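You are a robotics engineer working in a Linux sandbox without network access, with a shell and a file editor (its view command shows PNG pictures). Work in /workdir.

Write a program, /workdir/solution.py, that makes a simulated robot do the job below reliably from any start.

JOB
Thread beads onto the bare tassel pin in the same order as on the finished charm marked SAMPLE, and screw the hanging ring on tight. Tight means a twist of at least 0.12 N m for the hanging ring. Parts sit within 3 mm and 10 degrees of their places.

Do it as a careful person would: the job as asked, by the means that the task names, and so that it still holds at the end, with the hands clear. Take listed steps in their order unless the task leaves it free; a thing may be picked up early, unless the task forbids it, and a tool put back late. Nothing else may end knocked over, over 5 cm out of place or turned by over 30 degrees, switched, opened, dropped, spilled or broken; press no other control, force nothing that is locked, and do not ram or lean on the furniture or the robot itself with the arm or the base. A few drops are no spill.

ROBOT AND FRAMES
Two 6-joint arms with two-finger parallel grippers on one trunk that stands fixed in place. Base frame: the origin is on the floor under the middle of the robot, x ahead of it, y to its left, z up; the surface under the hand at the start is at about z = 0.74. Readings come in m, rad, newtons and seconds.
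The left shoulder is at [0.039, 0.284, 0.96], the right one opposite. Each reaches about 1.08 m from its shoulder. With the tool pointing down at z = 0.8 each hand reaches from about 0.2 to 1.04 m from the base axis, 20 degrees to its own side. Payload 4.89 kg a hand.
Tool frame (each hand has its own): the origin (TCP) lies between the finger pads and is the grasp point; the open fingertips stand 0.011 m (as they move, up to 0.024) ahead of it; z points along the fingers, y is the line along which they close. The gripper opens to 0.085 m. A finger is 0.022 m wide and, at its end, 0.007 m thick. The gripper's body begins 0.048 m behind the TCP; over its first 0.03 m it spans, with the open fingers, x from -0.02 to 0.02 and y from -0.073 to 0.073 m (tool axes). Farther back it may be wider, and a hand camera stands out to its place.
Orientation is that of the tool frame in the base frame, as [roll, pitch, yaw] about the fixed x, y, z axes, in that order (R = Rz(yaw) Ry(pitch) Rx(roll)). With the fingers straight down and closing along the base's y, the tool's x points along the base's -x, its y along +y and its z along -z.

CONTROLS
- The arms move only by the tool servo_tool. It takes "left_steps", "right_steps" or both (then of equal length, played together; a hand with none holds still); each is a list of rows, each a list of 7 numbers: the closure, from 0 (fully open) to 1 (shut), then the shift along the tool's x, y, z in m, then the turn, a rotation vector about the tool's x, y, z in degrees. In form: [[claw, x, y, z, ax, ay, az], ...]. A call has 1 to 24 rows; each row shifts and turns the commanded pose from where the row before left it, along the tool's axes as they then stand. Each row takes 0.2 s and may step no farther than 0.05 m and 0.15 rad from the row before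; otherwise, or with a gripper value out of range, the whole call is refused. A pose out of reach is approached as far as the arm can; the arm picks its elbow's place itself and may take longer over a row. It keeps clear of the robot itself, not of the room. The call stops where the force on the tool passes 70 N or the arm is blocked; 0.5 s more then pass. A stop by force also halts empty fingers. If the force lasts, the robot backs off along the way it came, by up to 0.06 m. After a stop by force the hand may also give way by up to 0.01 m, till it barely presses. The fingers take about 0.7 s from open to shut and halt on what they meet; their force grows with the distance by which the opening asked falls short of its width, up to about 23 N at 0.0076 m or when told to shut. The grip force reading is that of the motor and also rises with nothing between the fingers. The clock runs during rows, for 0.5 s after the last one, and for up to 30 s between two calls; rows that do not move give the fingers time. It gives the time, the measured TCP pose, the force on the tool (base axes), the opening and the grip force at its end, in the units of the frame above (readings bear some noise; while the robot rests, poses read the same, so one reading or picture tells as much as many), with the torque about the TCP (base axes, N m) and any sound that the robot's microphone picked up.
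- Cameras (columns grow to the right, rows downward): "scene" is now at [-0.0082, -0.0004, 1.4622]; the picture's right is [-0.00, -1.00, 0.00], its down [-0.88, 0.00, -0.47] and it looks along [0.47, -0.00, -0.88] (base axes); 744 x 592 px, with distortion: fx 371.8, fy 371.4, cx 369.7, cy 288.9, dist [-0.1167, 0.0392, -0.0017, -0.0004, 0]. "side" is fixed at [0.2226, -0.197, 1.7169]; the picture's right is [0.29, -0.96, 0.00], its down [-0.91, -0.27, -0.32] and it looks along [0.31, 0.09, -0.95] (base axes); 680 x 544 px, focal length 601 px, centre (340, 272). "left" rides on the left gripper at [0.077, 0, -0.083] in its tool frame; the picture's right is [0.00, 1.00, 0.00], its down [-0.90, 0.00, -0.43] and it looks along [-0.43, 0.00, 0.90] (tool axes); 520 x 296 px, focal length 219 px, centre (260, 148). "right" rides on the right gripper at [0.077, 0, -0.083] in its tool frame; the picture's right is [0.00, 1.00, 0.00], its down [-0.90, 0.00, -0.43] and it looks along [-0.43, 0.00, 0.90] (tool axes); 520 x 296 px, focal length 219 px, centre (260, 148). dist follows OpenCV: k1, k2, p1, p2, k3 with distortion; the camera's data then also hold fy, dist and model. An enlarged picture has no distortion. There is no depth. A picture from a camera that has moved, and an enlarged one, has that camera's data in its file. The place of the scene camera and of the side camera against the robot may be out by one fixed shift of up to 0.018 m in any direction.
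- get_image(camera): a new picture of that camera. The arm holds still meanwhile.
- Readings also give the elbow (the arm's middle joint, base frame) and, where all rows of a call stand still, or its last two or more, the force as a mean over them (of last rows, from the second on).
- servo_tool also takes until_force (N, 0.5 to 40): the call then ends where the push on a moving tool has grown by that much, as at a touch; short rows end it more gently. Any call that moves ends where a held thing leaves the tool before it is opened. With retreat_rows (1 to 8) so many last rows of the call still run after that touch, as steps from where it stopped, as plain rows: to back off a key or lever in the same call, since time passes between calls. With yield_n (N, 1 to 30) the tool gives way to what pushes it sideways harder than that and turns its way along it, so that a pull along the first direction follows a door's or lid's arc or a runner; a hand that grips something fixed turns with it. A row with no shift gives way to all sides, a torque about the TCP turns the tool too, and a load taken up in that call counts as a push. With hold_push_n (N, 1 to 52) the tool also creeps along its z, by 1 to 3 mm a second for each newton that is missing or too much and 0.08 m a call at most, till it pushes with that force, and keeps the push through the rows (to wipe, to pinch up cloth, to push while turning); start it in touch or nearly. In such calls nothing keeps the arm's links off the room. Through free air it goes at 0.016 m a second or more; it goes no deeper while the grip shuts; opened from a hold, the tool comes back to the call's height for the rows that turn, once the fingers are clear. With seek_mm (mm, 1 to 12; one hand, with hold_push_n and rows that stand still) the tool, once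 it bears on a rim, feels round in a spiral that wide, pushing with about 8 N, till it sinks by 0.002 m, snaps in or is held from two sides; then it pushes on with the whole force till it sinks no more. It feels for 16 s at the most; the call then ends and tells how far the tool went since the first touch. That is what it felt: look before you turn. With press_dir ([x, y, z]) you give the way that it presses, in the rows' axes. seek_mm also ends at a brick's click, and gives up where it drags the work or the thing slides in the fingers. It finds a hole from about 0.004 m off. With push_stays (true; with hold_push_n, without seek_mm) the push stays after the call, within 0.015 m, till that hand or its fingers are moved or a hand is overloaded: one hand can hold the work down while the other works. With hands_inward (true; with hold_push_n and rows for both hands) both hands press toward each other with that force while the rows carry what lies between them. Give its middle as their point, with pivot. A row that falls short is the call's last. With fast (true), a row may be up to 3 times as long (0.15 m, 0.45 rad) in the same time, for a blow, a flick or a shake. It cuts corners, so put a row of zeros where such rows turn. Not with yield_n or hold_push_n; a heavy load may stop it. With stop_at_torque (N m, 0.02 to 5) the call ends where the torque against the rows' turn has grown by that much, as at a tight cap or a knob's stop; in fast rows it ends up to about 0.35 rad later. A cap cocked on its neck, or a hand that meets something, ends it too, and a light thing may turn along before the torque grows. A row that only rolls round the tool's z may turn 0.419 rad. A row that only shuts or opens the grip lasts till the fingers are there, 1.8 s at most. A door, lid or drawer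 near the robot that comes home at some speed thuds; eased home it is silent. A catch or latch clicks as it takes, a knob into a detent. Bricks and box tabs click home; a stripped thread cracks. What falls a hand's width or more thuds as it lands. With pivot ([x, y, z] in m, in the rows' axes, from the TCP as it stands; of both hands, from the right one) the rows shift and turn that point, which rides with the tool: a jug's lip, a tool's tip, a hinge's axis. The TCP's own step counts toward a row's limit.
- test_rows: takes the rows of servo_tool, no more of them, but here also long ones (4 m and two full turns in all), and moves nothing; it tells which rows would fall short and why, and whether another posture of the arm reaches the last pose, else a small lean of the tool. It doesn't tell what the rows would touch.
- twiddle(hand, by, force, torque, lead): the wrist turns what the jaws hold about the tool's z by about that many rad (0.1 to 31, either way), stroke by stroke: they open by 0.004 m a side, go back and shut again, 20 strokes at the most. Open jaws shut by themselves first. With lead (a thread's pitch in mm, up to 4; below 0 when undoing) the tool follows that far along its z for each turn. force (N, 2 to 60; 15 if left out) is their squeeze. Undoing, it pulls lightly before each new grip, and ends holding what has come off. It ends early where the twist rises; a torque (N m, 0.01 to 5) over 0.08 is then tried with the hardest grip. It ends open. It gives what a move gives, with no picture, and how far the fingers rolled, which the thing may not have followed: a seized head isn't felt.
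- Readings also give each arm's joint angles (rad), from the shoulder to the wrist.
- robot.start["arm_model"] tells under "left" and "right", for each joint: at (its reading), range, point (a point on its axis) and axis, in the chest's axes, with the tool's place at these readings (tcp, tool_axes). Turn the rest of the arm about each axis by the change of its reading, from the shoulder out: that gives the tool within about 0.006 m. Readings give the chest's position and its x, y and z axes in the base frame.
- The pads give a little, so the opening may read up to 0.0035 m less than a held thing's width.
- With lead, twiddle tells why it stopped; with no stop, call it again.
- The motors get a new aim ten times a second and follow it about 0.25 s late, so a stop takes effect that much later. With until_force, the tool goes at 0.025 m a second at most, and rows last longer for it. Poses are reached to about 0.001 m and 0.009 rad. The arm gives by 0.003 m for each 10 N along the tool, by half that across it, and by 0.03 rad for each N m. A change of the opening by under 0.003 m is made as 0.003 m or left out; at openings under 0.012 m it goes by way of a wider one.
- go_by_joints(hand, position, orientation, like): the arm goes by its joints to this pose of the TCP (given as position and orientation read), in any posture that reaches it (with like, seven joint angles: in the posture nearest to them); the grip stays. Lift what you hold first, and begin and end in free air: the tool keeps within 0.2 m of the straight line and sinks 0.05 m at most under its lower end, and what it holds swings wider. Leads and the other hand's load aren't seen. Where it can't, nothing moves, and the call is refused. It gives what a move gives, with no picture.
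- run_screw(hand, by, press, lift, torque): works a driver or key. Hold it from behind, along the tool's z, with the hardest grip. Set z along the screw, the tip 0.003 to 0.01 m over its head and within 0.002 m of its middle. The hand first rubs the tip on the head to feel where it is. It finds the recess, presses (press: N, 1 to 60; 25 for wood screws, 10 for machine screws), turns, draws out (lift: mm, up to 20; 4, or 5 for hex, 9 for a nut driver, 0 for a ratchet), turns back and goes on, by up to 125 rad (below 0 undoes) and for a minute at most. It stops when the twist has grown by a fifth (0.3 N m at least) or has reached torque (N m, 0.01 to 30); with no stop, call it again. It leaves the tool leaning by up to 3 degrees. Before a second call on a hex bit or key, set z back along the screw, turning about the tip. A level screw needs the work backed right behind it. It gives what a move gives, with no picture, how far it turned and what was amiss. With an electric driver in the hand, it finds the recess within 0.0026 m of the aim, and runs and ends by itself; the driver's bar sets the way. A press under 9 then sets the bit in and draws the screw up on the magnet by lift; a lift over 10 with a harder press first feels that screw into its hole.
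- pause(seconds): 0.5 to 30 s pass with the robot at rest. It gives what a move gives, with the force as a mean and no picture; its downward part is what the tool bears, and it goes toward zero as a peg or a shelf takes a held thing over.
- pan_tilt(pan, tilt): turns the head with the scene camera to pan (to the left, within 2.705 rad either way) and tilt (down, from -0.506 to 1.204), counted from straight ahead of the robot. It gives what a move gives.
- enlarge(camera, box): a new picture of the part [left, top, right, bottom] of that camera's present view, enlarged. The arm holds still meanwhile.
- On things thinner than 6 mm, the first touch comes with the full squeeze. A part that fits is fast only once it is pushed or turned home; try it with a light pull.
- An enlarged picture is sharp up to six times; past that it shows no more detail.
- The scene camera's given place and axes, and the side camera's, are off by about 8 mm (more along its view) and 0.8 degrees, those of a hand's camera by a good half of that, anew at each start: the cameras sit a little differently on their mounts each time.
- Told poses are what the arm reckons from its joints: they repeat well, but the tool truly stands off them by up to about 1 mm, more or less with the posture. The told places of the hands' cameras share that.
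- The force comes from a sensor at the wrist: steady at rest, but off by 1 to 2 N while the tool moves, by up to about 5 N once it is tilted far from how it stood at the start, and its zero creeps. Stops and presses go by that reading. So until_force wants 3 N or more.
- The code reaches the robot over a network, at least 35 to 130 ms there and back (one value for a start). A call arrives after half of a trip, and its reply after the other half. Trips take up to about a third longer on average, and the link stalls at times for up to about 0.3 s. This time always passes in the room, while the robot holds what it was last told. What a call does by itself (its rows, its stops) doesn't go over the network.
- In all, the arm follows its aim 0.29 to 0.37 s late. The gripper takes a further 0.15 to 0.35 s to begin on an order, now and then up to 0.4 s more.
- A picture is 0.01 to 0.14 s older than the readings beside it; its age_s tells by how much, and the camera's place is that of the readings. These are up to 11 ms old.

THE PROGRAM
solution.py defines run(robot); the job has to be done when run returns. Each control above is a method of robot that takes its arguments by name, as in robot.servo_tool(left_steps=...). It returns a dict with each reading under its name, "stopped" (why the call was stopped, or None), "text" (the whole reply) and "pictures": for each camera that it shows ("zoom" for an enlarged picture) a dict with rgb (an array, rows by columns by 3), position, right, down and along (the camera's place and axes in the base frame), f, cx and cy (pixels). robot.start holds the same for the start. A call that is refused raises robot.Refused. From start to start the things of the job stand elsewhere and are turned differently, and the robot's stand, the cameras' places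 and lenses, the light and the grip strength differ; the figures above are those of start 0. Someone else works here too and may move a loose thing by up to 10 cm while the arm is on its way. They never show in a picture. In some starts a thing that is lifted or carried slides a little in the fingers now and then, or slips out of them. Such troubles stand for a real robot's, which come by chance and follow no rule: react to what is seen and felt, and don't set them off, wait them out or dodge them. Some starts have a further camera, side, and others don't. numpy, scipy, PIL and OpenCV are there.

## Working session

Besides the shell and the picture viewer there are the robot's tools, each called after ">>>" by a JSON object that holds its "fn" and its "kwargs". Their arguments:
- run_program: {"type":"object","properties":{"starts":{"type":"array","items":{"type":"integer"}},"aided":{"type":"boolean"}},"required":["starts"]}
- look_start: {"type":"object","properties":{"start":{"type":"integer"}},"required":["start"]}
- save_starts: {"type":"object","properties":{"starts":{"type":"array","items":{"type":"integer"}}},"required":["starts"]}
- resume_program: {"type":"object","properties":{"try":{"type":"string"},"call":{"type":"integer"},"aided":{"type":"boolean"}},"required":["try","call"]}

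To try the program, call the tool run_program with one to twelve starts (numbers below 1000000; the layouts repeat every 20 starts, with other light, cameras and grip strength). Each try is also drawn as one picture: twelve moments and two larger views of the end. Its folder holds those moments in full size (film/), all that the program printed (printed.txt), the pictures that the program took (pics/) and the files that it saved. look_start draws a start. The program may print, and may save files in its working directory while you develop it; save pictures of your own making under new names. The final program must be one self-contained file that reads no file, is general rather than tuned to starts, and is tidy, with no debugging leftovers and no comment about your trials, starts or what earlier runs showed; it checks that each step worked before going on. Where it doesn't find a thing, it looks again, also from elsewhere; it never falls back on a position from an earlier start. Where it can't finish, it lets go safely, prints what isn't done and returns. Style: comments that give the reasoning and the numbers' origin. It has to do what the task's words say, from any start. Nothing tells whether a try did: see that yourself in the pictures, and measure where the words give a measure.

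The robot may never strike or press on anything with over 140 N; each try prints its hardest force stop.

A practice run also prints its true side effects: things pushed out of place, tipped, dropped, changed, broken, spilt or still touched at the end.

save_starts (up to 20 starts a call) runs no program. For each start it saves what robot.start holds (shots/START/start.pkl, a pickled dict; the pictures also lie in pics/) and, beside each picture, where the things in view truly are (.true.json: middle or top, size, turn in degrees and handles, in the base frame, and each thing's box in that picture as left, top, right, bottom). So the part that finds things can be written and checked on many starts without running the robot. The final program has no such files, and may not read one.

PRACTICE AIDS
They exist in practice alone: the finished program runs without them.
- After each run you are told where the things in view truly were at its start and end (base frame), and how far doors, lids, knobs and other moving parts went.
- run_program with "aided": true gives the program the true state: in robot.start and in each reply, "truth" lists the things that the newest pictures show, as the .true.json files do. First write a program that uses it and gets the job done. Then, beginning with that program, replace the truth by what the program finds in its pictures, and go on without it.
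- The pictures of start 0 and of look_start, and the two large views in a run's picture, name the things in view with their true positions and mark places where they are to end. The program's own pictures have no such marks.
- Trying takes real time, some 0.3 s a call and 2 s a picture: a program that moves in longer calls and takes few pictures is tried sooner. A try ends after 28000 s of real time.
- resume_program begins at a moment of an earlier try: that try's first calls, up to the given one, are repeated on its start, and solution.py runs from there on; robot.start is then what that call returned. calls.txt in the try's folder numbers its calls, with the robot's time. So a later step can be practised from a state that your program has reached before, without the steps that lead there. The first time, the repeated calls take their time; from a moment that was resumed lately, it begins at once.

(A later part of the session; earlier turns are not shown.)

View /workdir/runs/043_start207/film.png

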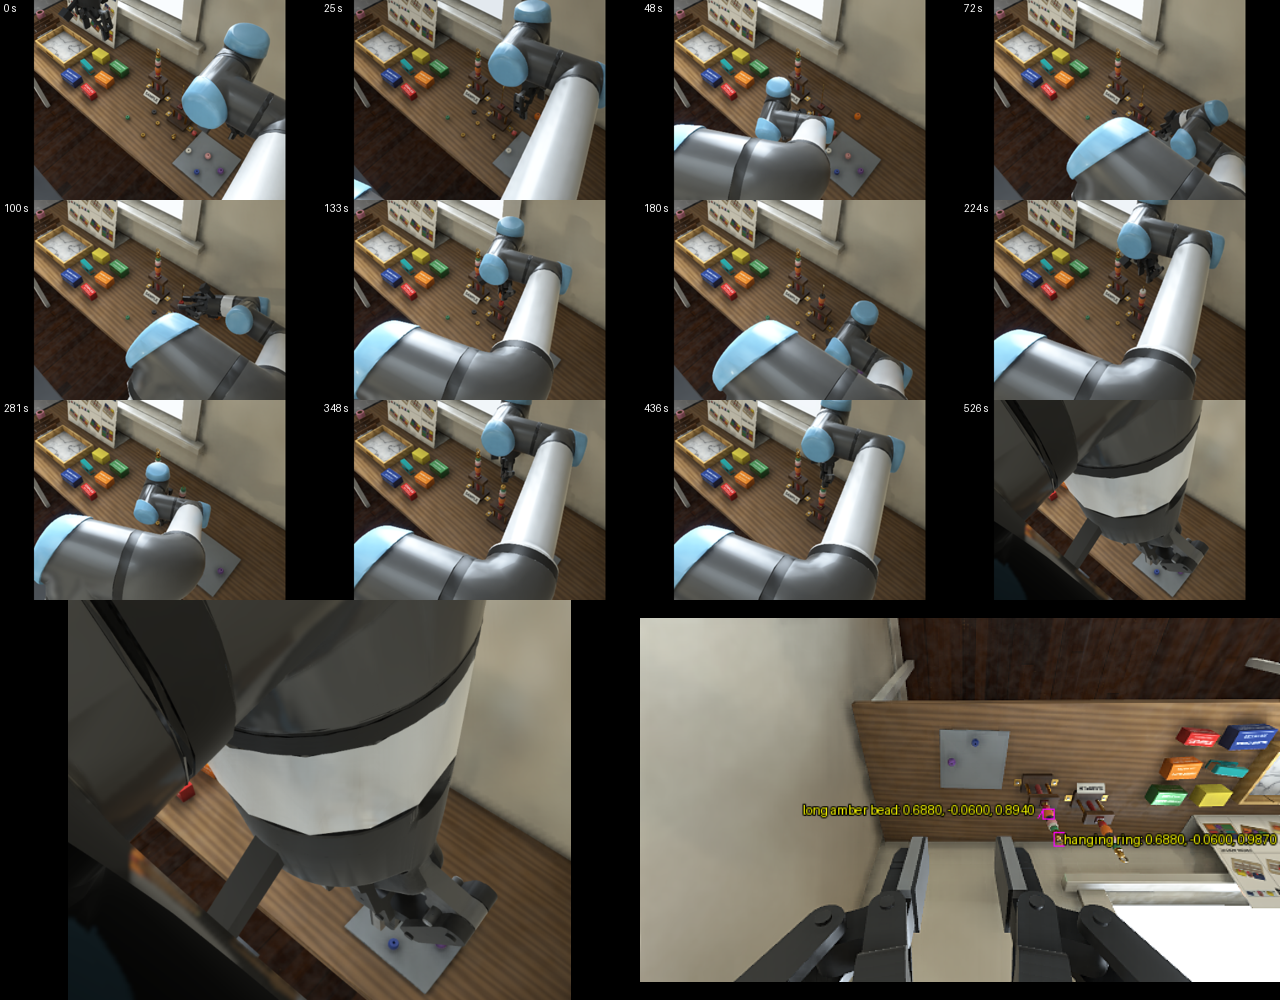

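>>> {"fn": "run_program", "kwargs": {"starts": [210,211,212,213,214,215,216,217,218,219], "aided": false}}

```text
start 210: the program ran to its end; ended at 598 s after 373 calls; force stops 0; side effects: none; picture: runs/044_start210/film.png
truly, at the start (base frame, m): gold spacer bead middle [0.509, -0.424, 0.744], turned -58.0 degrees; red barrel bead middle [0.674, -0.252, 0.75], turned 70.0 degrees; long amber bead middle [0.45, -0.108, 0.755], turned 112.0 degrees; black disc bead middle [0.447, 0.064, 0.744], turned 61.0 degrees; rose quartz bead middle [0.74, -0.332, 0.75], turned 27.0 degrees; white disc bead middle [0.399, -0.208, 0.744], turned -38.0 degrees; green jade bead middle [0.577, 0.089, 0.747], turned -42.0 degrees; gold spacer bead middle [0.696, -0.099, 0.744], turned -164.0 degrees; hanging ring middle [0.666, -0.008, 0.757], turned 79.0 degrees; finished charm middle [0.648, 0.11, 0.885], turned -90.0 degrees; purple amethyst bead middle [0.557, -0.323, 0.756], turned 90.0 degrees; bead board middle [0.559, -0.263, 0.743], turned -90.0 degrees; blue barrel bead middle [0.495, -0.26, 0.755], turned 90.0 degrees; tassel pin middle [0.588, -0.06, 0.871], turned -90.0 degrees; paper clip box middle [0.528, 0.34, 0.76], turned -86.0 degrees
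truly, at the end (base frame, m): gold spacer bead middle [0.588, -0.059, 0.965], turned -175.0 degrees; red barrel bead middle [0.588, -0.059, 0.87], turned -54.0 degrees; long amber bead middle [0.588, -0.059, 0.894], turned 113.0 degrees; black disc bead middle [0.588, -0.06, 0.913], turned 40.0 degrees; rose quartz bead middle [0.588, -0.059, 0.928], turned 50.0 degrees; white disc bead middle [0.588, -0.059, 0.942], turned -51.0 degrees; green jade bead middle [0.588, -0.059, 0.954], turned -65.0 degrees; gold spacer bead middle [0.588, -0.06, 0.856], turned -157.0 degrees; hanging ring middle [0.588, -0.06, 0.987], turned 89.0 degrees
The sample, from the bottom: gold spacer, red barrel, long amber, black disc, rose quartz, white disc, green jade, gold spacer
Trying again: no grip reaches the green jade where it lay.
Trying again: no grip reaches the green jade where it lay.
The ring took 4.1 turns, and a twist of 0.22 N m.
Done.

start 211: the program ran to its end; ended at 491 s after 324 calls; force stops 0; side effects: none; picture: runs/044_start211/film.png
truly, at the start (base frame, m): gold spacer bead middle [0.406, -0.051, 0.744], turned -75.0 degrees; red barrel bead middle [0.566, -0.178, 0.755], turned 161.0 degrees; long amber bead middle [0.507, -0.434, 0.755], turned 113.0 degrees; black disc bead middle [0.646, -0.12, 0.744], turned -40.0 degrees; rose quartz bead middle [0.392, -0.443, 0.75], turned 166.0 degrees; white disc bead middle [0.627, -0.054, 0.744], turned -154.0 degrees; green jade bead middle [0.439, 0.002, 0.747], turned -115.0 degrees; gold spacer bead middle [0.43, 0.165, 0.744], turned 95.0 degrees; hanging ring middle [0.555, -0.244, 0.763], turned 158.0 degrees; finished charm middle [0.598, 0.11, 0.885], turned -90.0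 degrees; tassel pin middle [0.538, -0.06, 0.871], turned -90.0 degrees; purple amethyst bead middle [0.496, -0.315, 0.756], turned 90.0 degrees; blue barrel bead middle [0.434, -0.252, 0.755], turned 90.0 degrees; bead board middle [0.498, -0.255, 0.743], turned -90.0 degrees
truly, at the end (base frame, m): gold spacer bead middle [0.538, -0.06, 0.856], turned -47.0 degrees; red barrel bead middle [0.538, -0.06, 0.87], turned 150.0 degrees; long amber bead middle [0.539, -0.059, 0.894], turned -151.0 degrees; black disc bead middle [0.538, -0.06, 0.913], turned -22.0 degrees; rose quartz bead middle [0.538, -0.06, 0.928], turned -92.0 degrees; white disc bead middle [0.538, -0.059, 0.942], turned -150.0 degrees; green jade bead middle [0.538, -0.059, 0.954], turned -131.0 degrees; gold spacer bead middle [0.538, -0.06, 0.965], turned 56.0 degrees; hanging ring middle [0.538, -0.06, 0.987], turned 153.0 degrees
The sample, from the bottom: gold spacer, red barrel, long amber, black disc, rose quartz, white disc, green jade, gold spacer
The ring took 4.1 turns, and a twist of 0.21 N m.
Done.

start 212: the simulator could not run this start; take another

start 213: the program ran to its end; ended at 554 s after 344 calls; force stops 0; side effects: none; picture: runs/044_start213/film.png
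truly, at the start (base frame, m): gold spacer bead middle [0.512, -0.447, 0.744], turned 81.0 degrees; red barrel bead middle [0.323, -0.199, 0.755], turned -78.0 degrees; long amber bead middle [0.507, -0.408, 0.755], turned -91.0 degrees; black disc bead middle [0.383, -0.052, 0.744], turned -16.0 degrees; rose quartz bead middle [0.574, -0.051, 0.75], turned -106.0 degrees; white disc bead middle [0.555, -0.237, 0.744], turned -137.0 degrees; green jade bead middle [0.274, -0.081, 0.747], turned 133.0 degrees; gold spacer bead middle [0.399, 0.118, 0.744], turned 180.0 degrees; hanging ring middle [0.609, -0.142, 0.757], turned 160.0 degrees; finished charm middle [0.548, 0.11, 0.885], turned -90.0 degrees; tassel pin middle [0.488, -0.06, 0.871], turned -90.0 degrees; purple amethyst bead middle [0.419, -0.315, 0.756], turned 92.0 degrees; blue barrel bead middle [0.354, -0.254, 0.755], turned 92.0 degrees; bead board middle [0.418, -0.255, 0.743], turned -88.0 degrees
truly, at the end (base frame, m): gold spacer bead middle [0.488, -0.06, 0.965], turned 157.0 degrees; red barrel bead middle [0.488, -0.059, 0.87], turned -52.0 degrees; long amber bead middle [0.488, -0.06, 0.894], turned -18.0 degrees; black disc bead middle [0.488, -0.06, 0.913], turned 1.0 degrees; rose quartz bead middle [0.487, -0.06, 0.928], turned -89.0 degrees; white disc bead middle [0.488, -0.06, 0.942], turned -122.0 degrees; green jade bead middle [0.488, -0.06, 0.954], turned 90.0 degrees; gold spacer bead middle [0.488, -0.059, 0.856], turned 171.0 degrees; hanging ring middle [0.488, -0.06, 0.987], turned 121.0 degrees
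The sample, from the bottom: gold spacer, red barrel, long amber, black disc, rose quartz, white disc, green jade, gold spacer
The ring took 4.1 turns, and a twist of 0.21 N m.
Done.

start 214: the program ran to its end; ended at 453 s after 316 calls; force stops 0; side effects: none; picture: runs/044_start214/film.png
truly, at the start (base frame, m): gold spacer bead middle [0.493, -0.171, 0.744], turned -2.0 degrees; red barrel bead middle [0.736, -0.16, 0.749], turned 108.0 degrees; long amber bead middle [0.494, -0.415, 0.755], turned 9.0 degrees; black disc bead middle [0.726, -0.367, 0.75], turned 44.0 degrees; rose quartz bead middle [0.626, -0.245, 0.756], turned 14.0 degrees; white disc bead middle [0.533, -0.109, 0.744], turned 139.0 degrees; green jade bead middle [0.608, 0.106, 0.747], turned -22.0 degrees; gold spacer bead middle [0.589, -0.004, 0.744], turned -42.0 degrees; hanging ring middle [0.597, -0.144, 0.757], turned 44.0 degrees; finished charm middle [0.748, 0.06, 0.885], turned -90.0 degrees; tassel pin middle [0.688, -0.11, 0.871], turned -90.0 degrees; staple box middle [0.533, 0.29, 0.759], turned -95.0 degrees; paper clip box middle [0.628, 0.29, 0.76], turned -86.0 degrees; purple amethyst bead middle [0.67, -0.358, 0.756], turned 95.0 degrees; blue barrel bead middle [0.603, -0.301, 0.755], turned 95.0 degrees; rubber band tin middle [0.723, 0.29, 0.761], turned -93.0 degrees
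truly, at the end (base frame, m): gold spacer bead middle [0.688, -0.11, 0.965], turned -22.0 degrees; red barrel bead middle [0.689, -0.11, 0.87], turned 101.0 degrees; long amber bead middle [0.688, -0.11, 0.894], turned 21.0 degrees; black disc bead middle [0.688, -0.11, 0.913], turned 72.0 degrees; rose quartz bead middle [0.688, -0.11, 0.928], turned 34.0 degrees; white disc bead middle [0.688, -0.11, 0.942], turned 121.0 degrees; green jade bead middle [0.688, -0.11, 0.954], turned -59.0 degrees; gold spacer bead middle [0.688, -0.11, 0.856], turned -61.0 degrees; hanging ring middle [0.688, -0.11, 0.987], turned -1.0 degrees
The sample, from the bottom: gold spacer, red barrel, long amber, black disc, rose quartz, white disc, green jade, gold spacer
The ring took 4.1 turns, and a twist of 0.21 N m.
Done.

start 215: the program ran to its end; ended at 516 s after 342 calls; force stops 0; side effects: none; picture: runs/044_start215/film.png
truly, at the start (base frame, m): gold spacer bead middle [0.406, -0.252, 0.744], turned -133.0 degrees; red barrel bead middle [0.703, 0.015, 0.749], turned 120.0 degrees; long amber bead middle [0.665, -0.386, 0.755], turned -108.0 degrees; black disc bead middle [0.563, 0.056, 0.744], turned -25.0 degrees; rose quartz bead middle [0.513, -0.079, 0.75], turned -63.0 degrees; white disc bead middle [0.771, -0.226, 0.744], turned -162.0 degrees; green jade bead middle [0.676, -0.042, 0.747], turned 147.0 degrees; gold spacer bead middle [0.501, -0.019, 0.744], turned -62.0 degrees; hanging ring middle [0.418, -0.363, 0.757], turned -112.0 degrees; finished charm middle [0.648, 0.11, 0.885], turned -90.0 degrees; tassel pin middle [0.588, -0.06, 0.871], turned -90.0 degrees; purple amethyst bead middle [0.546, -0.315, 0.756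], turned 90.0 degrees; blue barrel bead middle [0.484, -0.252, 0.755], turned 90.0 degrees; bead board middle [0.548, -0.255, 0.743], turned -90.0 degrees; paper clip box middle [0.528, 0.34, 0.76], turned -86.0 degrees; rubber band tin middle [0.623, 0.34, 0.761], turned -93.0 degrees
truly, at the end (base frame, m): gold spacer bead middle [0.588, -0.06, 0.856], turned -120.0 degrees; red barrel bead middle [0.587, -0.06, 0.87], turned 127.0 degrees; long amber bead middle [0.588, -0.059, 0.894], turned -84.0 degrees; black disc bead middle [0.588, -0.06, 0.913], turned -23.0 degrees; rose quartz bead middle [0.589, -0.06, 0.928], turned -87.0 degrees; white disc bead middle [0.588, -0.059, 0.942], turned -134.0 degrees; green jade bead middle [0.589, -0.06, 0.954], turned 162.0 degrees; gold spacer bead middle [0.588, -0.06, 0.965], turned -93.0 degrees; hanging ring middle [0.588, -0.06, 0.987], turned -125.0 degrees
The sample, from the bottom: gold spacer, red barrel, long amber, black disc, rose quartz, white disc, green jade, gold spacer
Trying again: the right arm was stopped: stopped in row 7 (right hand): the held thing left the tool; the commanded pose is now the measured one.
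The ring took 4.1 turns, and a twist of 0.20 N m.
Done.

start 216: the program ran to its end; ended at 499 s after 325 calls; force stops 0; side effects: none; picture: runs/044_start216/film.png
truly, at the start (base frame, m): gold spacer bead middle [0.466, -0.104, 0.744], turned -93.0 degrees; red barrel bead middle [0.624, -0.136, 0.749], turned -52.0 degrees; long amber bead middle [0.658, -0.058, 0.755], turned -76.0 degrees; black disc bead middle [0.354, -0.175, 0.744], turned -69.0 degrees; rose quartz bead middle [0.384, -0.112, 0.75], turned -149.0 degrees; white disc bead middle [0.629, -0.005, 0.744], turned -116.0 degrees; green jade bead middle [0.466, 0.103, 0.747], turned 91.0 degrees; gold spacer bead middle [0.429, -0.056, 0.744], turned 55.0 degrees; hanging ring middle [0.429, 0.211, 0.757], turned -149.0 degrees; finished charm middle [0.598, 0.11, 0.885], turned -90.0 degrees; tassel pin middle [0.538, -0.06, 0.871], turned -90.0 degrees; purple amethyst bead middle [0.496, -0.316, 0.756], turned 90.0 degrees; bead board middle [0.498, -0.255, 0.743], turned -90.0 degrees; blue barrel bead middle [0.434, -0.252, 0.755], turned 90.0 degrees; rubber band tin middle [0.573, 0.34, 0.761], turned -93.0 degrees; paper clip box middle [0.478, 0.34, 0.76], turned -86.0 degrees
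truly, at the end (base frame, m): gold spacer bead middle [0.538, -0.06, 0.965], turned -93.0 degrees; red barrel bead middle [0.538, -0.06, 0.87], turned -63.0 degrees; long amber bead middle [0.538, -0.06, 0.894], turned -67.0 degrees; black disc bead middle [0.538, -0.06, 0.913], turned -89.0 degrees; rose quartz bead middle [0.537, -0.06, 0.928], turned -155.0 degrees; white disc bead middle [0.538, -0.06, 0.942], turned -136.0 degrees; green jade bead middle [0.538, -0.06, 0.954], turned 48.0 degrees; gold spacer bead middle [0.537, -0.06, 0.856], turned 67.0 degrees; hanging ring middle [0.538, -0.06, 0.987], turned 104.0 degrees
The sample, from the bottom: gold spacer, red barrel, long amber, black disc, rose quartz, white disc, green jade, gold spacer
The ring took 4.1 turns, and a twist of 0.21 N m.
Done.

start 217: the program ran to its end; ended at 497 s after 314 calls; force stops 0; side effects: none; picture: runs/044_start217/film.png
truly, at the start (base frame, m): gold spacer bead middle [0.545, 0.002, 0.744], turned 8.0 degrees; red barrel bead middle [0.462, -0.435, 0.749], turned -115.0 degrees; long amber bead middle [0.563, -0.467, 0.755], turned 71.0 degrees; black disc bead middle [0.588, -0.007, 0.744], turned -154.0 degrees; rose quartz bead middle [0.795, -0.216, 0.75], turned -41.0 degrees; white disc bead middle [0.528, -0.152, 0.744], turned 35.0 degrees; green jade bead middle [0.5, 0.026, 0.747], turned -87.0 degrees; gold spacer bead middle [0.497, -0.102, 0.744], turned -59.0 degrees; hanging ring middle [0.714, -0.078, 0.757], turned 155.0 degrees; blue barrel bead middle [0.534, -0.302, 0.755], turned 90.0 degrees; finished charm middle [0.698, 0.06, 0.885], turned -90.0 degrees; purple amethyst bead middle [0.596, -0.365,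 0.756], turned 90.0 degrees; tassel pin middle [0.638, -0.11, 0.871], turned -90.0 degrees; bead board middle [0.598, -0.305, 0.743], turned -90.0 degrees; staple box middle [0.483, 0.29, 0.759], turned -95.0 degrees
truly, at the end (base frame, m): gold spacer bead middle [0.638, -0.109, 0.965], turned -39.0 degrees; red barrel bead middle [0.638, -0.11, 0.87], turned -111.0 degrees; long amber bead middle [0.638, -0.11, 0.894], turned 168.0 degrees; black disc bead middle [0.638, -0.109, 0.913], turned -178.0 degrees; rose quartz bead middle [0.638, -0.109, 0.928], turned -30.0 degrees; white disc bead middle [0.638, -0.109, 0.942], turned 17.0 degrees; green jade bead middle [0.638, -0.109, 0.954], turned -120.0 degrees; gold spacer bead middle [0.638, -0.109, 0.856], turned -95.0 degrees; hanging ring middle [0.638, -0.11, 0.987], turned 134.0 degrees
The sample, from the bottom: gold spacer, red barrel, long amber, black disc, rose quartz, white disc, green jade, gold spacer
The ring took 4.1 turns, and a twist of 0.23 N m.
Done.

start 218: the program ran to its end; ended at 520 s after 340 calls; force stops 0; side effects: none; picture: runs/044_start218/film.png
truly, at the start (base frame, m): gold spacer bead middle [0.452, 0.04, 0.744], turned 16.0 degrees; red barrel bead middle [0.459, -0.467, 0.749], turned -157.0 degrees; long amber bead middle [0.572, -0.243, 0.752], turned 96.0 degrees; black disc bead middle [0.35, 0.005, 0.744], turned 41.0 degrees; rose quartz bead middle [0.572, -0.107, 0.75], turned 55.0 degrees; white disc bead middle [0.695, -0.341, 0.744], turned -98.0 degrees; green jade bead middle [0.323, -0.202, 0.747], turned 127.0 degrees; gold spacer bead middle [0.351, -0.09, 0.744], turned 134.0 degrees; hanging ring middle [0.4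, -0.067, 0.757], turned -11.0 degrees; finished charm middle [0.548, 0.06, 0.885], turned -90.0 degrees; tassel pin middle [0.488, -0.11, 0.871], turned -90.0 degrees; purple amethyst bead middle [0.446, -0.366, 0.756], turned 90.0 degrees; rubber band tin middle [0.523, 0.29, 0.761], turned -93.0 degrees; paper clip box middle [0.428, 0.29, 0.76], turned -86.0 degrees; bead board middle [0.448, -0.305, 0.743], turned -90.0 degrees
truly, at the end (base frame, m): gold spacer bead middle [0.489, -0.11, 0.965], turned -1.0 degrees; red barrel bead middle [0.488, -0.11, 0.87], turned -119.0 degrees; long amber bead middle [0.488, -0.11, 0.894], turned -6.0 degrees; black disc bead middle [0.488, -0.11, 0.913], turned 19.0 degrees; rose quartz bead middle [0.489, -0.11, 0.928], turned 86.0 degrees; white disc bead middle [0.489, -0.11, 0.942], turned -102.0 degrees; green jade bead middle [0.488, -0.11, 0.954], turned 159.0 degrees; gold spacer bead middle [0.488, -0.11, 0.856], turned 133.0 degrees; hanging ring middle [0.488, -0.11, 0.987], turned -74.0 degrees
The sample, from the bottom: gold spacer, red barrel, long amber, black disc, rose quartz, white disc, green jade, gold spacer
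Trying again: the rose quartz was not seen where it had been.
The ring took 4.1 turns, and a twist of 0.22 N m.
Done.

start 219: the program ran to its end; ended at 497 s after 325 calls; force stops 0; side effects: none; picture: runs/044_start219/film.png
truly, at the start (base frame, m): gold spacer bead middle [0.678, -0.405, 0.744], turned -98.0 degrees; red barrel bead middle [0.836, -0.198, 0.749], turned -175.0 degrees; long amber bead middle [0.559, 0.085, 0.755], turned 148.0 degrees; black disc bead middle [0.668, 0.038, 0.744], turned 101.0 degrees; rose quartz bead middle [0.631, -0.109, 0.75], turned 123.0 degrees; white disc bead middle [0.554, -0.3, 0.75], turned 18.0 degrees; green jade bead middle [0.796, -0.063, 0.747], turned -4.0 degrees; gold spacer bead middle [0.578, -0.053, 0.744], turned -68.0 degrees; hanging ring middle [0.625, 0.02, 0.757], turned -36.0 degrees; finished charm middle [0.748, 0.11, 0.885], turned -90.0 degrees; staple box middle [0.533, 0.34, 0.759], turned -95.0 degrees; paper clip box middle [0.628, 0.34, 0.76], turned -86.0 degrees; tassel pin middle [0.688, -0.06, 0.871], turned -90.0 degrees; rubber band tin middle [0.723, 0.34, 0.761], turned -93.0 degrees; blue barrel bead middle [0.575, -0.254, 0.755], turned 88.0 degrees; blank card box middle [0.533, 0.47, 0.76], turned -87.0 degrees
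truly, at the end (base frame, m): gold spacer bead middle [0.688, -0.061, 0.965], turned -33.0 degrees; red barrel bead middle [0.688, -0.06, 0.87], turned -159.0 degrees; long amber bead middle [0.689, -0.06, 0.894], turned 107.0 degrees; black disc bead middle [0.688, -0.06, 0.913], turned 89.0 degrees; rose quartz bead middle [0.689, -0.06, 0.928], turned 121.0 degrees; white disc bead middle [0.688, -0.06, 0.942], turned 34.0 degrees; green jade bead middle [0.688, -0.061, 0.954], turned 13.0 degrees; gold spacer bead middle [0.688, -0.061, 0.856], turned -91.0 degrees; hanging ring middle [0.688, -0.06, 0.987], turned -79.0 degrees
The sample, from the bottom: gold spacer, red barrel, long amber, black disc, rose quartz, white disc, green jade, gold spacer
The ring took 4.1 turns, and a twist of 0.20 N m.
Done.
```

```bash
cd /workdir && ls -la runs/044_start212 2>&1 | head; cat runs/044_start212/printed.txt 2>/dev/null; tail -5 runs/044_start212/calls.txt 2>/dev/null | cut -c1-300; df -h /workdir | tail -1; free -m | head -2; cat dev/ed.py | head -20; grep -il -E "crack|thud" runs/043_*/calls.txt runs/044_*/calls.txt 2>/dev/null; head -3 runs/044_start215/calls.txt | cut -c1-300
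```

```text
total 124
drwxr-xr-x   4 agent agent  4096 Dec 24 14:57 .
drwxr-xr-x 174 agent agent  4096 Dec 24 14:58 ..
drwxr-xr-x   2 agent agent 12288 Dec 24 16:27 .link
drwxr-xr-x   2 agent agent  4096 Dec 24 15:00 pics
-rw-r--r--   1 agent agent  1172 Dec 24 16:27 printed.txt
-rw-r--r--   1 agent agent 94962 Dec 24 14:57 solution.py
The sample, from the bottom: gold spacer, red barrel, long amber, black disc, rose quartz, white disc, green jade, gold spacer
Trying again: the left arm fell short.
Trying again: the left arm has no clear way back.
Trying again: the left arm has no clear way back.
Trying again: the left arm has no clear way back.
Trying again: the left arm has no clear way back.
Trying again: the left arm has no clear way back.
Trying again: the left arm has no clear way back.
Trying again: the left arm has no clear way back.
Trying again: the left arm has no clear way back.
Trying again: the left arm has no clear way back.
Trying again: the left arm has no clear way back.
Trying again: the left arm has no clear way back.
Trying again: the left arm has no clear way back.
Trying again: the left arm has no clear way back.
Trying again: the left arm has no clear way back.
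Stopped: fifteen tries at one step have failed.
Stopped: the left arm has no clear way back.
Not done: threading the black disc bead; threading the rose quartz bead; threading the white disc bead; threading the green jade bead; threading the gold spacer bead; putting the ring on; screwing the ring tight.
/dev/vda        252G  9.8G   72G  13% /
               total        used        free      shared  buff/cache   available
Mem:            3984         381        3603          13         247        3603
def sub(f,a,b):
    import glob
    p=glob.glob('/workdir/dev/parts/'+f+'*')[0]; s=open(p).read(); assert s.count(a)==1,(f,a,s.count(a)); open(p,'w').write(s.replace(a,b))
1 0.1 s test_rows
2 3.0 s servo_tool
3 3.1 s test_rows
```

>>> {"fn": "run_program", "kwargs": {"starts": [232,223,230,228,227,235], "aided": false}}

```text
start 232: the program ran to its end; ended at 658 s after 505 calls; force stops 0; side effects: bead red on the floor; picture: runs/045_start232/film.png
truly, at the start (base frame, m): gold spacer bead middle [0.777, 0.187, 0.744], turned 37.0 degrees; red barrel bead middle [0.707, 0.39, 0.749], turned -79.0 degrees; long amber bead middle [0.93, -0.07, 0.755], turned 124.0 degrees; black disc bead middle [0.952, 0.331, 0.744], turned -97.0 degrees; rose quartz bead middle [0.87, 0.388, 0.75], turned 52.0 degrees; white disc bead middle [0.76, 0.131, 0.744], turned -94.0 degrees; green jade bead middle [0.836, 0.221, 0.747], turned 52.0 degrees; gold spacer bead middle [0.588, 0.263, 0.744], turned -142.0 degrees; hanging ring middle [0.609, 0.325, 0.757], turned -25.0 degrees; finished charm middle [0.734, 0.465, 0.885], turned -45.0 degrees; paper clip box middle [0.486, 0.543, 0.76], turned -41.0 degrees; staple box middle [0.419, 0.476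, 0.759], turned -50.0 degrees; rubber band tin middle [0.554, 0.61, 0.761], turned -48.0 degrees; mini stapler middle [0.395, 0.635, 0.763], turned -51.0 degrees; blank card box middle [0.327, 0.568, 0.76], turned -42.0 degrees; memo block middle [0.458, 0.706, 0.762], turned -43.0 degrees
truly, at the end (base frame, m): gold spacer bead middle [0.812, 0.302, 0.856], turned 52.0 degrees; red barrel bead middle [0.383, 0.205, 0.01], turned -10.0 degrees; long amber bead middle [0.93, -0.07, 0.755], turned 124.0 degrees; black disc bead middle [0.952, 0.331, 0.744], turned -97.0 degrees; rose quartz bead middle [0.87, 0.388, 0.75], turned 52.0 degrees; white disc bead middle [0.76, 0.131, 0.744], turned -94.0 degrees; green jade bead middle [0.836, 0.221, 0.747], turned 52.0 degrees; gold spacer bead middle [0.588, 0.263, 0.744], turned -142.0 degrees; hanging ring middle [0.609, 0.325, 0.757], turned -25.0 degrees
The sample, from the bottom: gold spacer, red barrel, long amber, black disc, rose quartz, white disc, green jade, gold spacer
Trying again: the left arm was stopped: stopped in row 8 (left hand): the held thing left the tool; the commanded pose is now the measured one.
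Stopped: no red barrel was found.
Not done: threading the red barrel bead; threading the long amber bead; threading the black disc bead; threading the rose quartz bead; threading the white disc bead; threading the green jade bead; threading the gold spacer bead; putting the ring on; screwing the ring tight.

start 223: the program ran to its end; ended at 512 s after 349 calls; force stops 0; side effects: none; picture: runs/045_start223/film.png
truly, at the start (base frame, m): gold spacer bead middle [0.966, -0.012, 0.744], turned -39.0 degrees; red barrel bead middle [0.813, 0.05, 0.749], turned -55.0 degrees; long amber bead middle [0.723, 0.246, 0.755], turned -135.0 degrees; black disc bead middle [1.034, 0.236, 0.75], turned 146.0 degrees; rose quartz bead middle [0.766, 0.146, 0.75], turned 53.0 degrees; white disc bead middle [0.664, 0.356, 0.744], turned -162.0 degrees; green jade bead middle [0.717, 0.31, 0.747], turned 119.0 degrees; gold spacer bead middle [0.654, 0.274, 0.744], turned 55.0 degrees; hanging ring middle [0.871, 0.085, 0.757], turned -14.0 degrees; finished charm middle [0.734, 0.465, 0.885], turned -45.0 degrees; paper clip box middle [0.486, 0.543, 0.76], turned -41.0 degrees; rubber band tin middle [0.554, 0.61, 0.761], turned -48.0 degrees; staple box middle [0.419, 0.476, 0.759], turned -50.0 degrees; tassel pin middle [0.812, 0.303, 0.871], turned -45.0 degrees
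truly, at the end (base frame, m): gold spacer bead middle [0.811, 0.303, 0.856], turned -140.0 degrees; red barrel bead middle [0.811, 0.303, 0.87], turned -53.0 degrees; long amber bead middle [0.812, 0.302, 0.894], turned -155.0 degrees; black disc bead middle [0.812, 0.303, 0.913], turned -73.0 degrees; rose quartz bead middle [0.811, 0.302, 0.928], turned 68.0 degrees; white disc bead middle [0.811, 0.303, 0.942], turned 173.0 degrees; green jade bead middle [0.812, 0.303, 0.954], turned 100.0 degrees; gold spacer bead middle [0.811, 0.303, 0.965], turned 23.0 degrees; hanging ring middle [0.812, 0.303, 0.987], turned -6.0 degrees
The sample, from the bottom: gold spacer, red barrel, long amber, black disc, rose quartz, white disc, green jade, gold spacer
The ring took 4.1 turns, and a twist of 0.20 N m.
Done.

start 230: the program ran to its end; ended at 575 s after 340 calls; force stops 0; side effects: none; picture: runs/045_start230/film.png
truly, at the start (base frame, m): gold spacer bead middle [0.509, -0.424, 0.744], turned -59.0 degrees; red barrel bead middle [0.674, -0.253, 0.75], turned 70.0 degrees; long amber bead middle [0.45, -0.108, 0.755], turned 112.0 degrees; black disc bead middle [0.447, 0.064, 0.744], turned 61.0 degrees; rose quartz bead middle [0.74, -0.332, 0.75], turned 27.0 degrees; white disc bead middle [0.399, -0.208, 0.744], turned -38.0 degrees; green jade bead middle [0.577, 0.089, 0.747], turned -42.0 degrees; gold spacer bead middle [0.696, -0.099, 0.744], turned -164.0 degrees; hanging ring middle [0.666, -0.008, 0.757], turned 79.0 degrees; finished charm middle [0.648, 0.11, 0.885], turned -90.0 degrees; purple amethyst bead middle [0.557, -0.324, 0.756], turned 90.0 degrees; blue barrel bead middle [0.495, -0.26, 0.755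], turned 90.0 degrees; bead board middle [0.559, -0.263, 0.743], turned -90.0 degrees; tassel pin middle [0.588, -0.06, 0.871], turned -90.0 degrees
truly, at the end (base frame, m): gold spacer bead middle [0.588, -0.06, 0.965], turned 4.0 degrees; red barrel bead middle [0.588, -0.061, 0.87], turned -47.0 degrees; long amber bead middle [0.588, -0.06, 0.894], turned 121.0 degrees; black disc bead middle [0.589, -0.06, 0.913], turned 32.0 degrees; rose quartz bead middle [0.588, -0.06, 0.928], turned 51.0 degrees; white disc bead middle [0.588, -0.06, 0.942], turned -22.0 degrees; green jade bead middle [0.588, -0.06, 0.954], turned -79.0 degrees; gold spacer bead middle [0.588, -0.06, 0.856], turned -157.0 degrees; hanging ring middle [0.588, -0.06, 0.987], turned 15.0 degrees
The sample, from the bottom: gold spacer, red barrel, long amber, black disc, rose quartz, white disc, green jade, gold spacer
Trying again: no grip reaches the green jade where it lay.
The ring took 4.1 turns, and a twist of 0.23 N m.
Done.

start 228: the program ran to its end; ended at 629 s after 363 calls; force stops 0; side effects: none; picture: runs/045_start228/film.png
truly, at the start (base frame, m): gold spacer bead middle [0.597, -0.058, 0.744], turned -10.0 degrees; red barrel bead middle [0.649, -0.17, 0.749], turned -48.0 degrees; long amber bead middle [0.456, 0.004, 0.752], turned -91.0 degrees; black disc bead middle [0.524, -0.189, 0.75], turned -35.0 degrees; rose quartz bead middle [0.421, -0.391, 0.75], turned -4.0 degrees; white disc bead middle [0.574, -0.383, 0.744], turned -23.0 degrees; green jade bead middle [0.353, 0.102, 0.747], turned -14.0 degrees; gold spacer bead middle [0.573, -0.01, 0.744], turned 145.0 degrees; hanging ring middle [0.42, 0.038, 0.757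], turned 13.0 degrees; finished charm middle [0.548, 0.11, 0.885], turned -90.0 degrees; tassel pin middle [0.488, -0.06, 0.871], turned -90.0 degrees; purple amethyst bead middle [0.439, -0.299, 0.756], turned 89.0 degrees; bead board middle [0.443, -0.239, 0.743], turned -91.0 degrees; blue barrel bead middle [0.379, -0.235, 0.755], turned 89.0 degrees; rubber band tin middle [0.523, 0.34, 0.761], turned -93.0 degrees; paper clip box middle [0.428, 0.34, 0.76], turned -86.0 degrees
truly, at the end (base frame, m): gold spacer bead middle [0.488, -0.059, 0.965], turned -11.0 degrees; red barrel bead middle [0.488, -0.059, 0.87], turned -22.0 degrees; long amber bead middle [0.488, -0.06, 0.894], turned 82.0 degrees; black disc bead middle [0.488, -0.06, 0.913], turned -52.0 degrees; rose quartz bead middle [0.488, -0.06, 0.928], turned 41.0 degrees; white disc bead middle [0.488, -0.06, 0.942], turned -2.0 degrees; green jade bead middle [0.488, -0.059, 0.954], turned -53.0 degrees; gold spacer bead middle [0.488, -0.06, 0.856], turned 161.0 degrees; hanging ring middle [0.488, -0.06, 0.987], turned -47.0 degrees
The sample, from the bottom: gold spacer, red barrel, long amber, black disc, rose quartz, white disc, green jade, gold spacer
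Trying again: the fingers got no proper hold of the long amber.
Trying again: the long amber could not be put over the tip as it was held.
The ring took 4.1 turns, and a twist of 0.22 N m.
Done.

start 227: the program ran to its end; ended at 511 s after 319 calls; force stops 0; side effects: none; picture: runs/045_start227/film.png
truly, at the start (base frame, m): gold spacer bead middle [0.619, 0.0, 0.744], turned -43.0 degrees; red barrel bead middle [0.678, -0.145, 0.75], turned -174.0 degrees; long amber bead middle [0.806, -0.174, 0.755], turned 20.0 degrees; black disc bead middle [0.652, 0.049, 0.744], turned -10.0 degrees; rose quartz bead middle [0.628, -0.245, 0.756], turned -124.0 degrees; white disc bead middle [0.601, -0.174, 0.75], turned -29.0 degrees; green jade bead middle [0.556, 0.114, 0.747], turned 135.0 degrees; gold spacer bead middle [0.538, 0.008, 0.744], turned -145.0 degrees; hanging ring middle [0.609, -0.093, 0.757], turned 149.0 degrees; blue barrel bead middle [0.549, -0.25, 0.755], turned 88.0 degrees; purple amethyst bead middle [0.609, -0.315, 0.756], turned 88.0 degrees; finished charm middle [0.748, 0.11, 0.885], turned -90.0 degrees; bead board middle [0.613, -0.255, 0.743], turned -92.0 degrees; tassel pin middle [0.688, -0.06, 0.871], turned -90.0 degrees; staple box middle [0.533, 0.34, 0.759], turned -95.0 degrees; paper clip box middle [0.628, 0.34, 0.76], turned -86.0 degrees
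truly, at the end (base frame, m): gold spacer bead middle [0.688, -0.06, 0.965], turned -70.0 degrees; red barrel bead middle [0.688, -0.06, 0.87], turned -9.0 degrees; long amber bead middle [0.688, -0.06, 0.894], turned 35.0 degrees; black disc bead middle [0.689, -0.06, 0.913], turned -12.0 degrees; rose quartz bead middle [0.688, -0.06, 0.928], turned -120.0 degrees; white disc bead middle [0.688, -0.06, 0.942], turned -34.0 degrees; green jade bead middle [0.688, -0.06, 0.954], turned 113.0 degrees; gold spacer bead middle [0.688, -0.06, 0.856], turned -175.0 degrees; hanging ring middle [0.688, -0.06, 0.987], turned 106.0 degrees
The sample, from the bottom: gold spacer, red barrel, long amber, black disc, rose quartz, white disc, green jade, gold spacer
The ring took 4.1 turns, and a twist of 0.21 N m.
Done.

start 235: the program ran to its end; ended at 556 s after 348 calls; force stops 0; side effects: none; picture: runs/045_start235/film.png
truly, at the start (base frame, m): gold spacer bead middle [0.405, -0.252, 0.744], turned -133.0 degrees; red barrel bead middle [0.703, 0.015, 0.749], turned 120.0 degrees; long amber bead middle [0.665, -0.386, 0.755], turned -108.0 degrees; black disc bead middle [0.563, 0.055, 0.744], turned -25.0 degrees; rose quartz bead middle [0.513, -0.079, 0.75], turned -63.0 degrees; white disc bead middle [0.771, -0.226, 0.744], turned -162.0 degrees; green jade bead middle [0.676, -0.042, 0.747], turned 147.0 degrees; gold spacer bead middle [0.501, -0.019, 0.744], turned -62.0 degrees; hanging ring middle [0.418, -0.364, 0.757], turned -112.0 degrees; finished charm middle [0.648, 0.11, 0.885], turned -90.0 degrees; tassel pin middle [0.588, -0.06, 0.871], turned -90.0 degrees; blue barrel bead middle [0.484, -0.252, 0.755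], turned 90.0 degrees; purple amethyst bead middle [0.546, -0.316, 0.756], turned 90.0 degrees; bead board middle [0.548, -0.255, 0.743], turned -90.0 degrees
truly, at the end (base frame, m): gold spacer bead middle [0.588, -0.059, 0.856], turned -141.0 degrees; red barrel bead middle [0.588, -0.06, 0.87], turned 140.0 degrees; long amber bead middle [0.588, -0.06, 0.894], turned -54.0 degrees; black disc bead middle [0.588, -0.06, 0.913], turned -44.0 degrees; rose quartz bead middle [0.589, -0.06, 0.928], turned -83.0 degrees; white disc bead middle [0.589, -0.06, 0.942], turned -151.0 degrees; green jade bead middle [0.588, -0.06, 0.954], turned 162.0 degrees; gold spacer bead middle [0.588, -0.06, 0.965], turned -78.0 degrees; hanging ring middle [0.588, -0.06, 0.987], turned -121.0 degrees
The sample, from the bottom: gold spacer, red barrel, long amber, black disc, rose quartz, white disc, green jade, gold spacer
Trying again: the fingers got no proper hold of the gold spacer.
Trying again: the gold spacer was not seen where it had been.
The ring took 4.1 turns, and a twist of 0.22 N m.
Done.
```

```bash
cd /workdir && ls -la --time-style=full-iso runs/044_start212/pics | tail -8; ls runs/044_start212/pics | wc -l; for s in 210 211 213 214 215 216 217 218 219; do stat -c '%y %n' runs/044_start$s/solution.py runs/044_start$s/film.png; done; cat dev/build.py
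```

```text
-rw-r--r-- 1 agent agent    202 1970-01-01 00:00:00.000000000 +0000 152_zoom.json
-rw-r--r-- 1 agent agent 159289 1970-01-01 00:00:00.000000000 +0000 152_zoom.png
-rw-r--r-- 1 agent agent    200 1970-01-01 00:00:00.000000000 +0000 160_zoom.json
-rw-r--r-- 1 agent agent 165543 1970-01-01 00:00:00.000000000 +0000 160_zoom.png
-rw-r--r-- 1 agent agent    201 1970-01-01 00:00:00.000000000 +0000 165_zoom.json
-rw-r--r-- 1 agent agent 168881 1970-01-01 00:00:00.000000000 +0000 165_zoom.png
-rw-r--r-- 1 agent agent    201 1970-01-01 00:00:00.000000000 +0000 168_zoom.json
-rw-r--r-- 1 agent agent 201966 1970-01-01 00:00:00.000000000 +0000 168_zoom.png
134
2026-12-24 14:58:05.291900652 +0000 runs/044_start210/solution.py
1970-01-01 00:00:00.000000000 +0000 runs/044_start210/film.png
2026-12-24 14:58:07.534685589 +0000 runs/044_start211/solution.py
1970-01-01 00:00:00.000000000 +0000 runs/044_start211/film.png
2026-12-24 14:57:41.760349075 +0000 runs/044_start213/solution.py
1970-01-01 00:00:00.000000000 +0000 runs/044_start213/film.png
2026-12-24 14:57:45.787810205 +0000 runs/044_start214/solution.py
1970-01-01 00:00:00.000000000 +0000 runs/044_start214/film.png
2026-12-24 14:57:15.173627670 +0000 runs/044_start215/solution.py
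1970-01-01 00:00:00.000000000 +0000 runs/044_start215/film.png
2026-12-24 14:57:17.419175396 +0000 runs/044_start216/solution.py
1970-01-01 00:00:00.000000000 +0000 runs/044_start216/film.png
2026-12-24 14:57:15.437361784 +0000 runs/044_start217/solution.py
1970-01-01 00:00:00.000000000 +0000 runs/044_start217/film.png
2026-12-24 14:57:42.129473413 +0000 runs/044_start218/solution.py
1970-01-01 00:00:00.000000000 +0000 runs/044_start218/film.png
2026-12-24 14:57:38.601193523 +0000 runs/044_start219/solution.py
1970-01-01 00:00:00.000000000 +0000 runs/044_start219/film.png
"""no arg: core.py only; 'trace': solution.py with the dev trace; 'fault EXPR': with injected drops; 'final': clean solution.py"""
import glob,sys
src=''.join(open(f).read() for f in sorted(glob.glob('/workdir/dev/parts/*.py')))
open('/workdir/dev/core.py','w').write(src)
if sys.argv[1:]==['final']: open('/workdir/solution.py','w').write(src)
if sys.argv[1:]==['trace']: open('/workdir/solution.py','w').write(src+open('/workdir/dev/trace.py').read())
if sys.argv[1:2]==['fault']: open('/workdir/solution.py','w').write(src+open('/workdir/dev/trace.py').read()+open('/workdir/dev/fault.py').read().replace('__PLAN__','lambda r: '+sys.argv[2]))
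if sys.argv[1:2]==['drill']: open('/workdir/solution.py','w').write(src+open('/workdir/dev/trace.py').read()+open('/workdir/dev/drill.py').read().replace('__PLAN__',sys.argv[2]))
```

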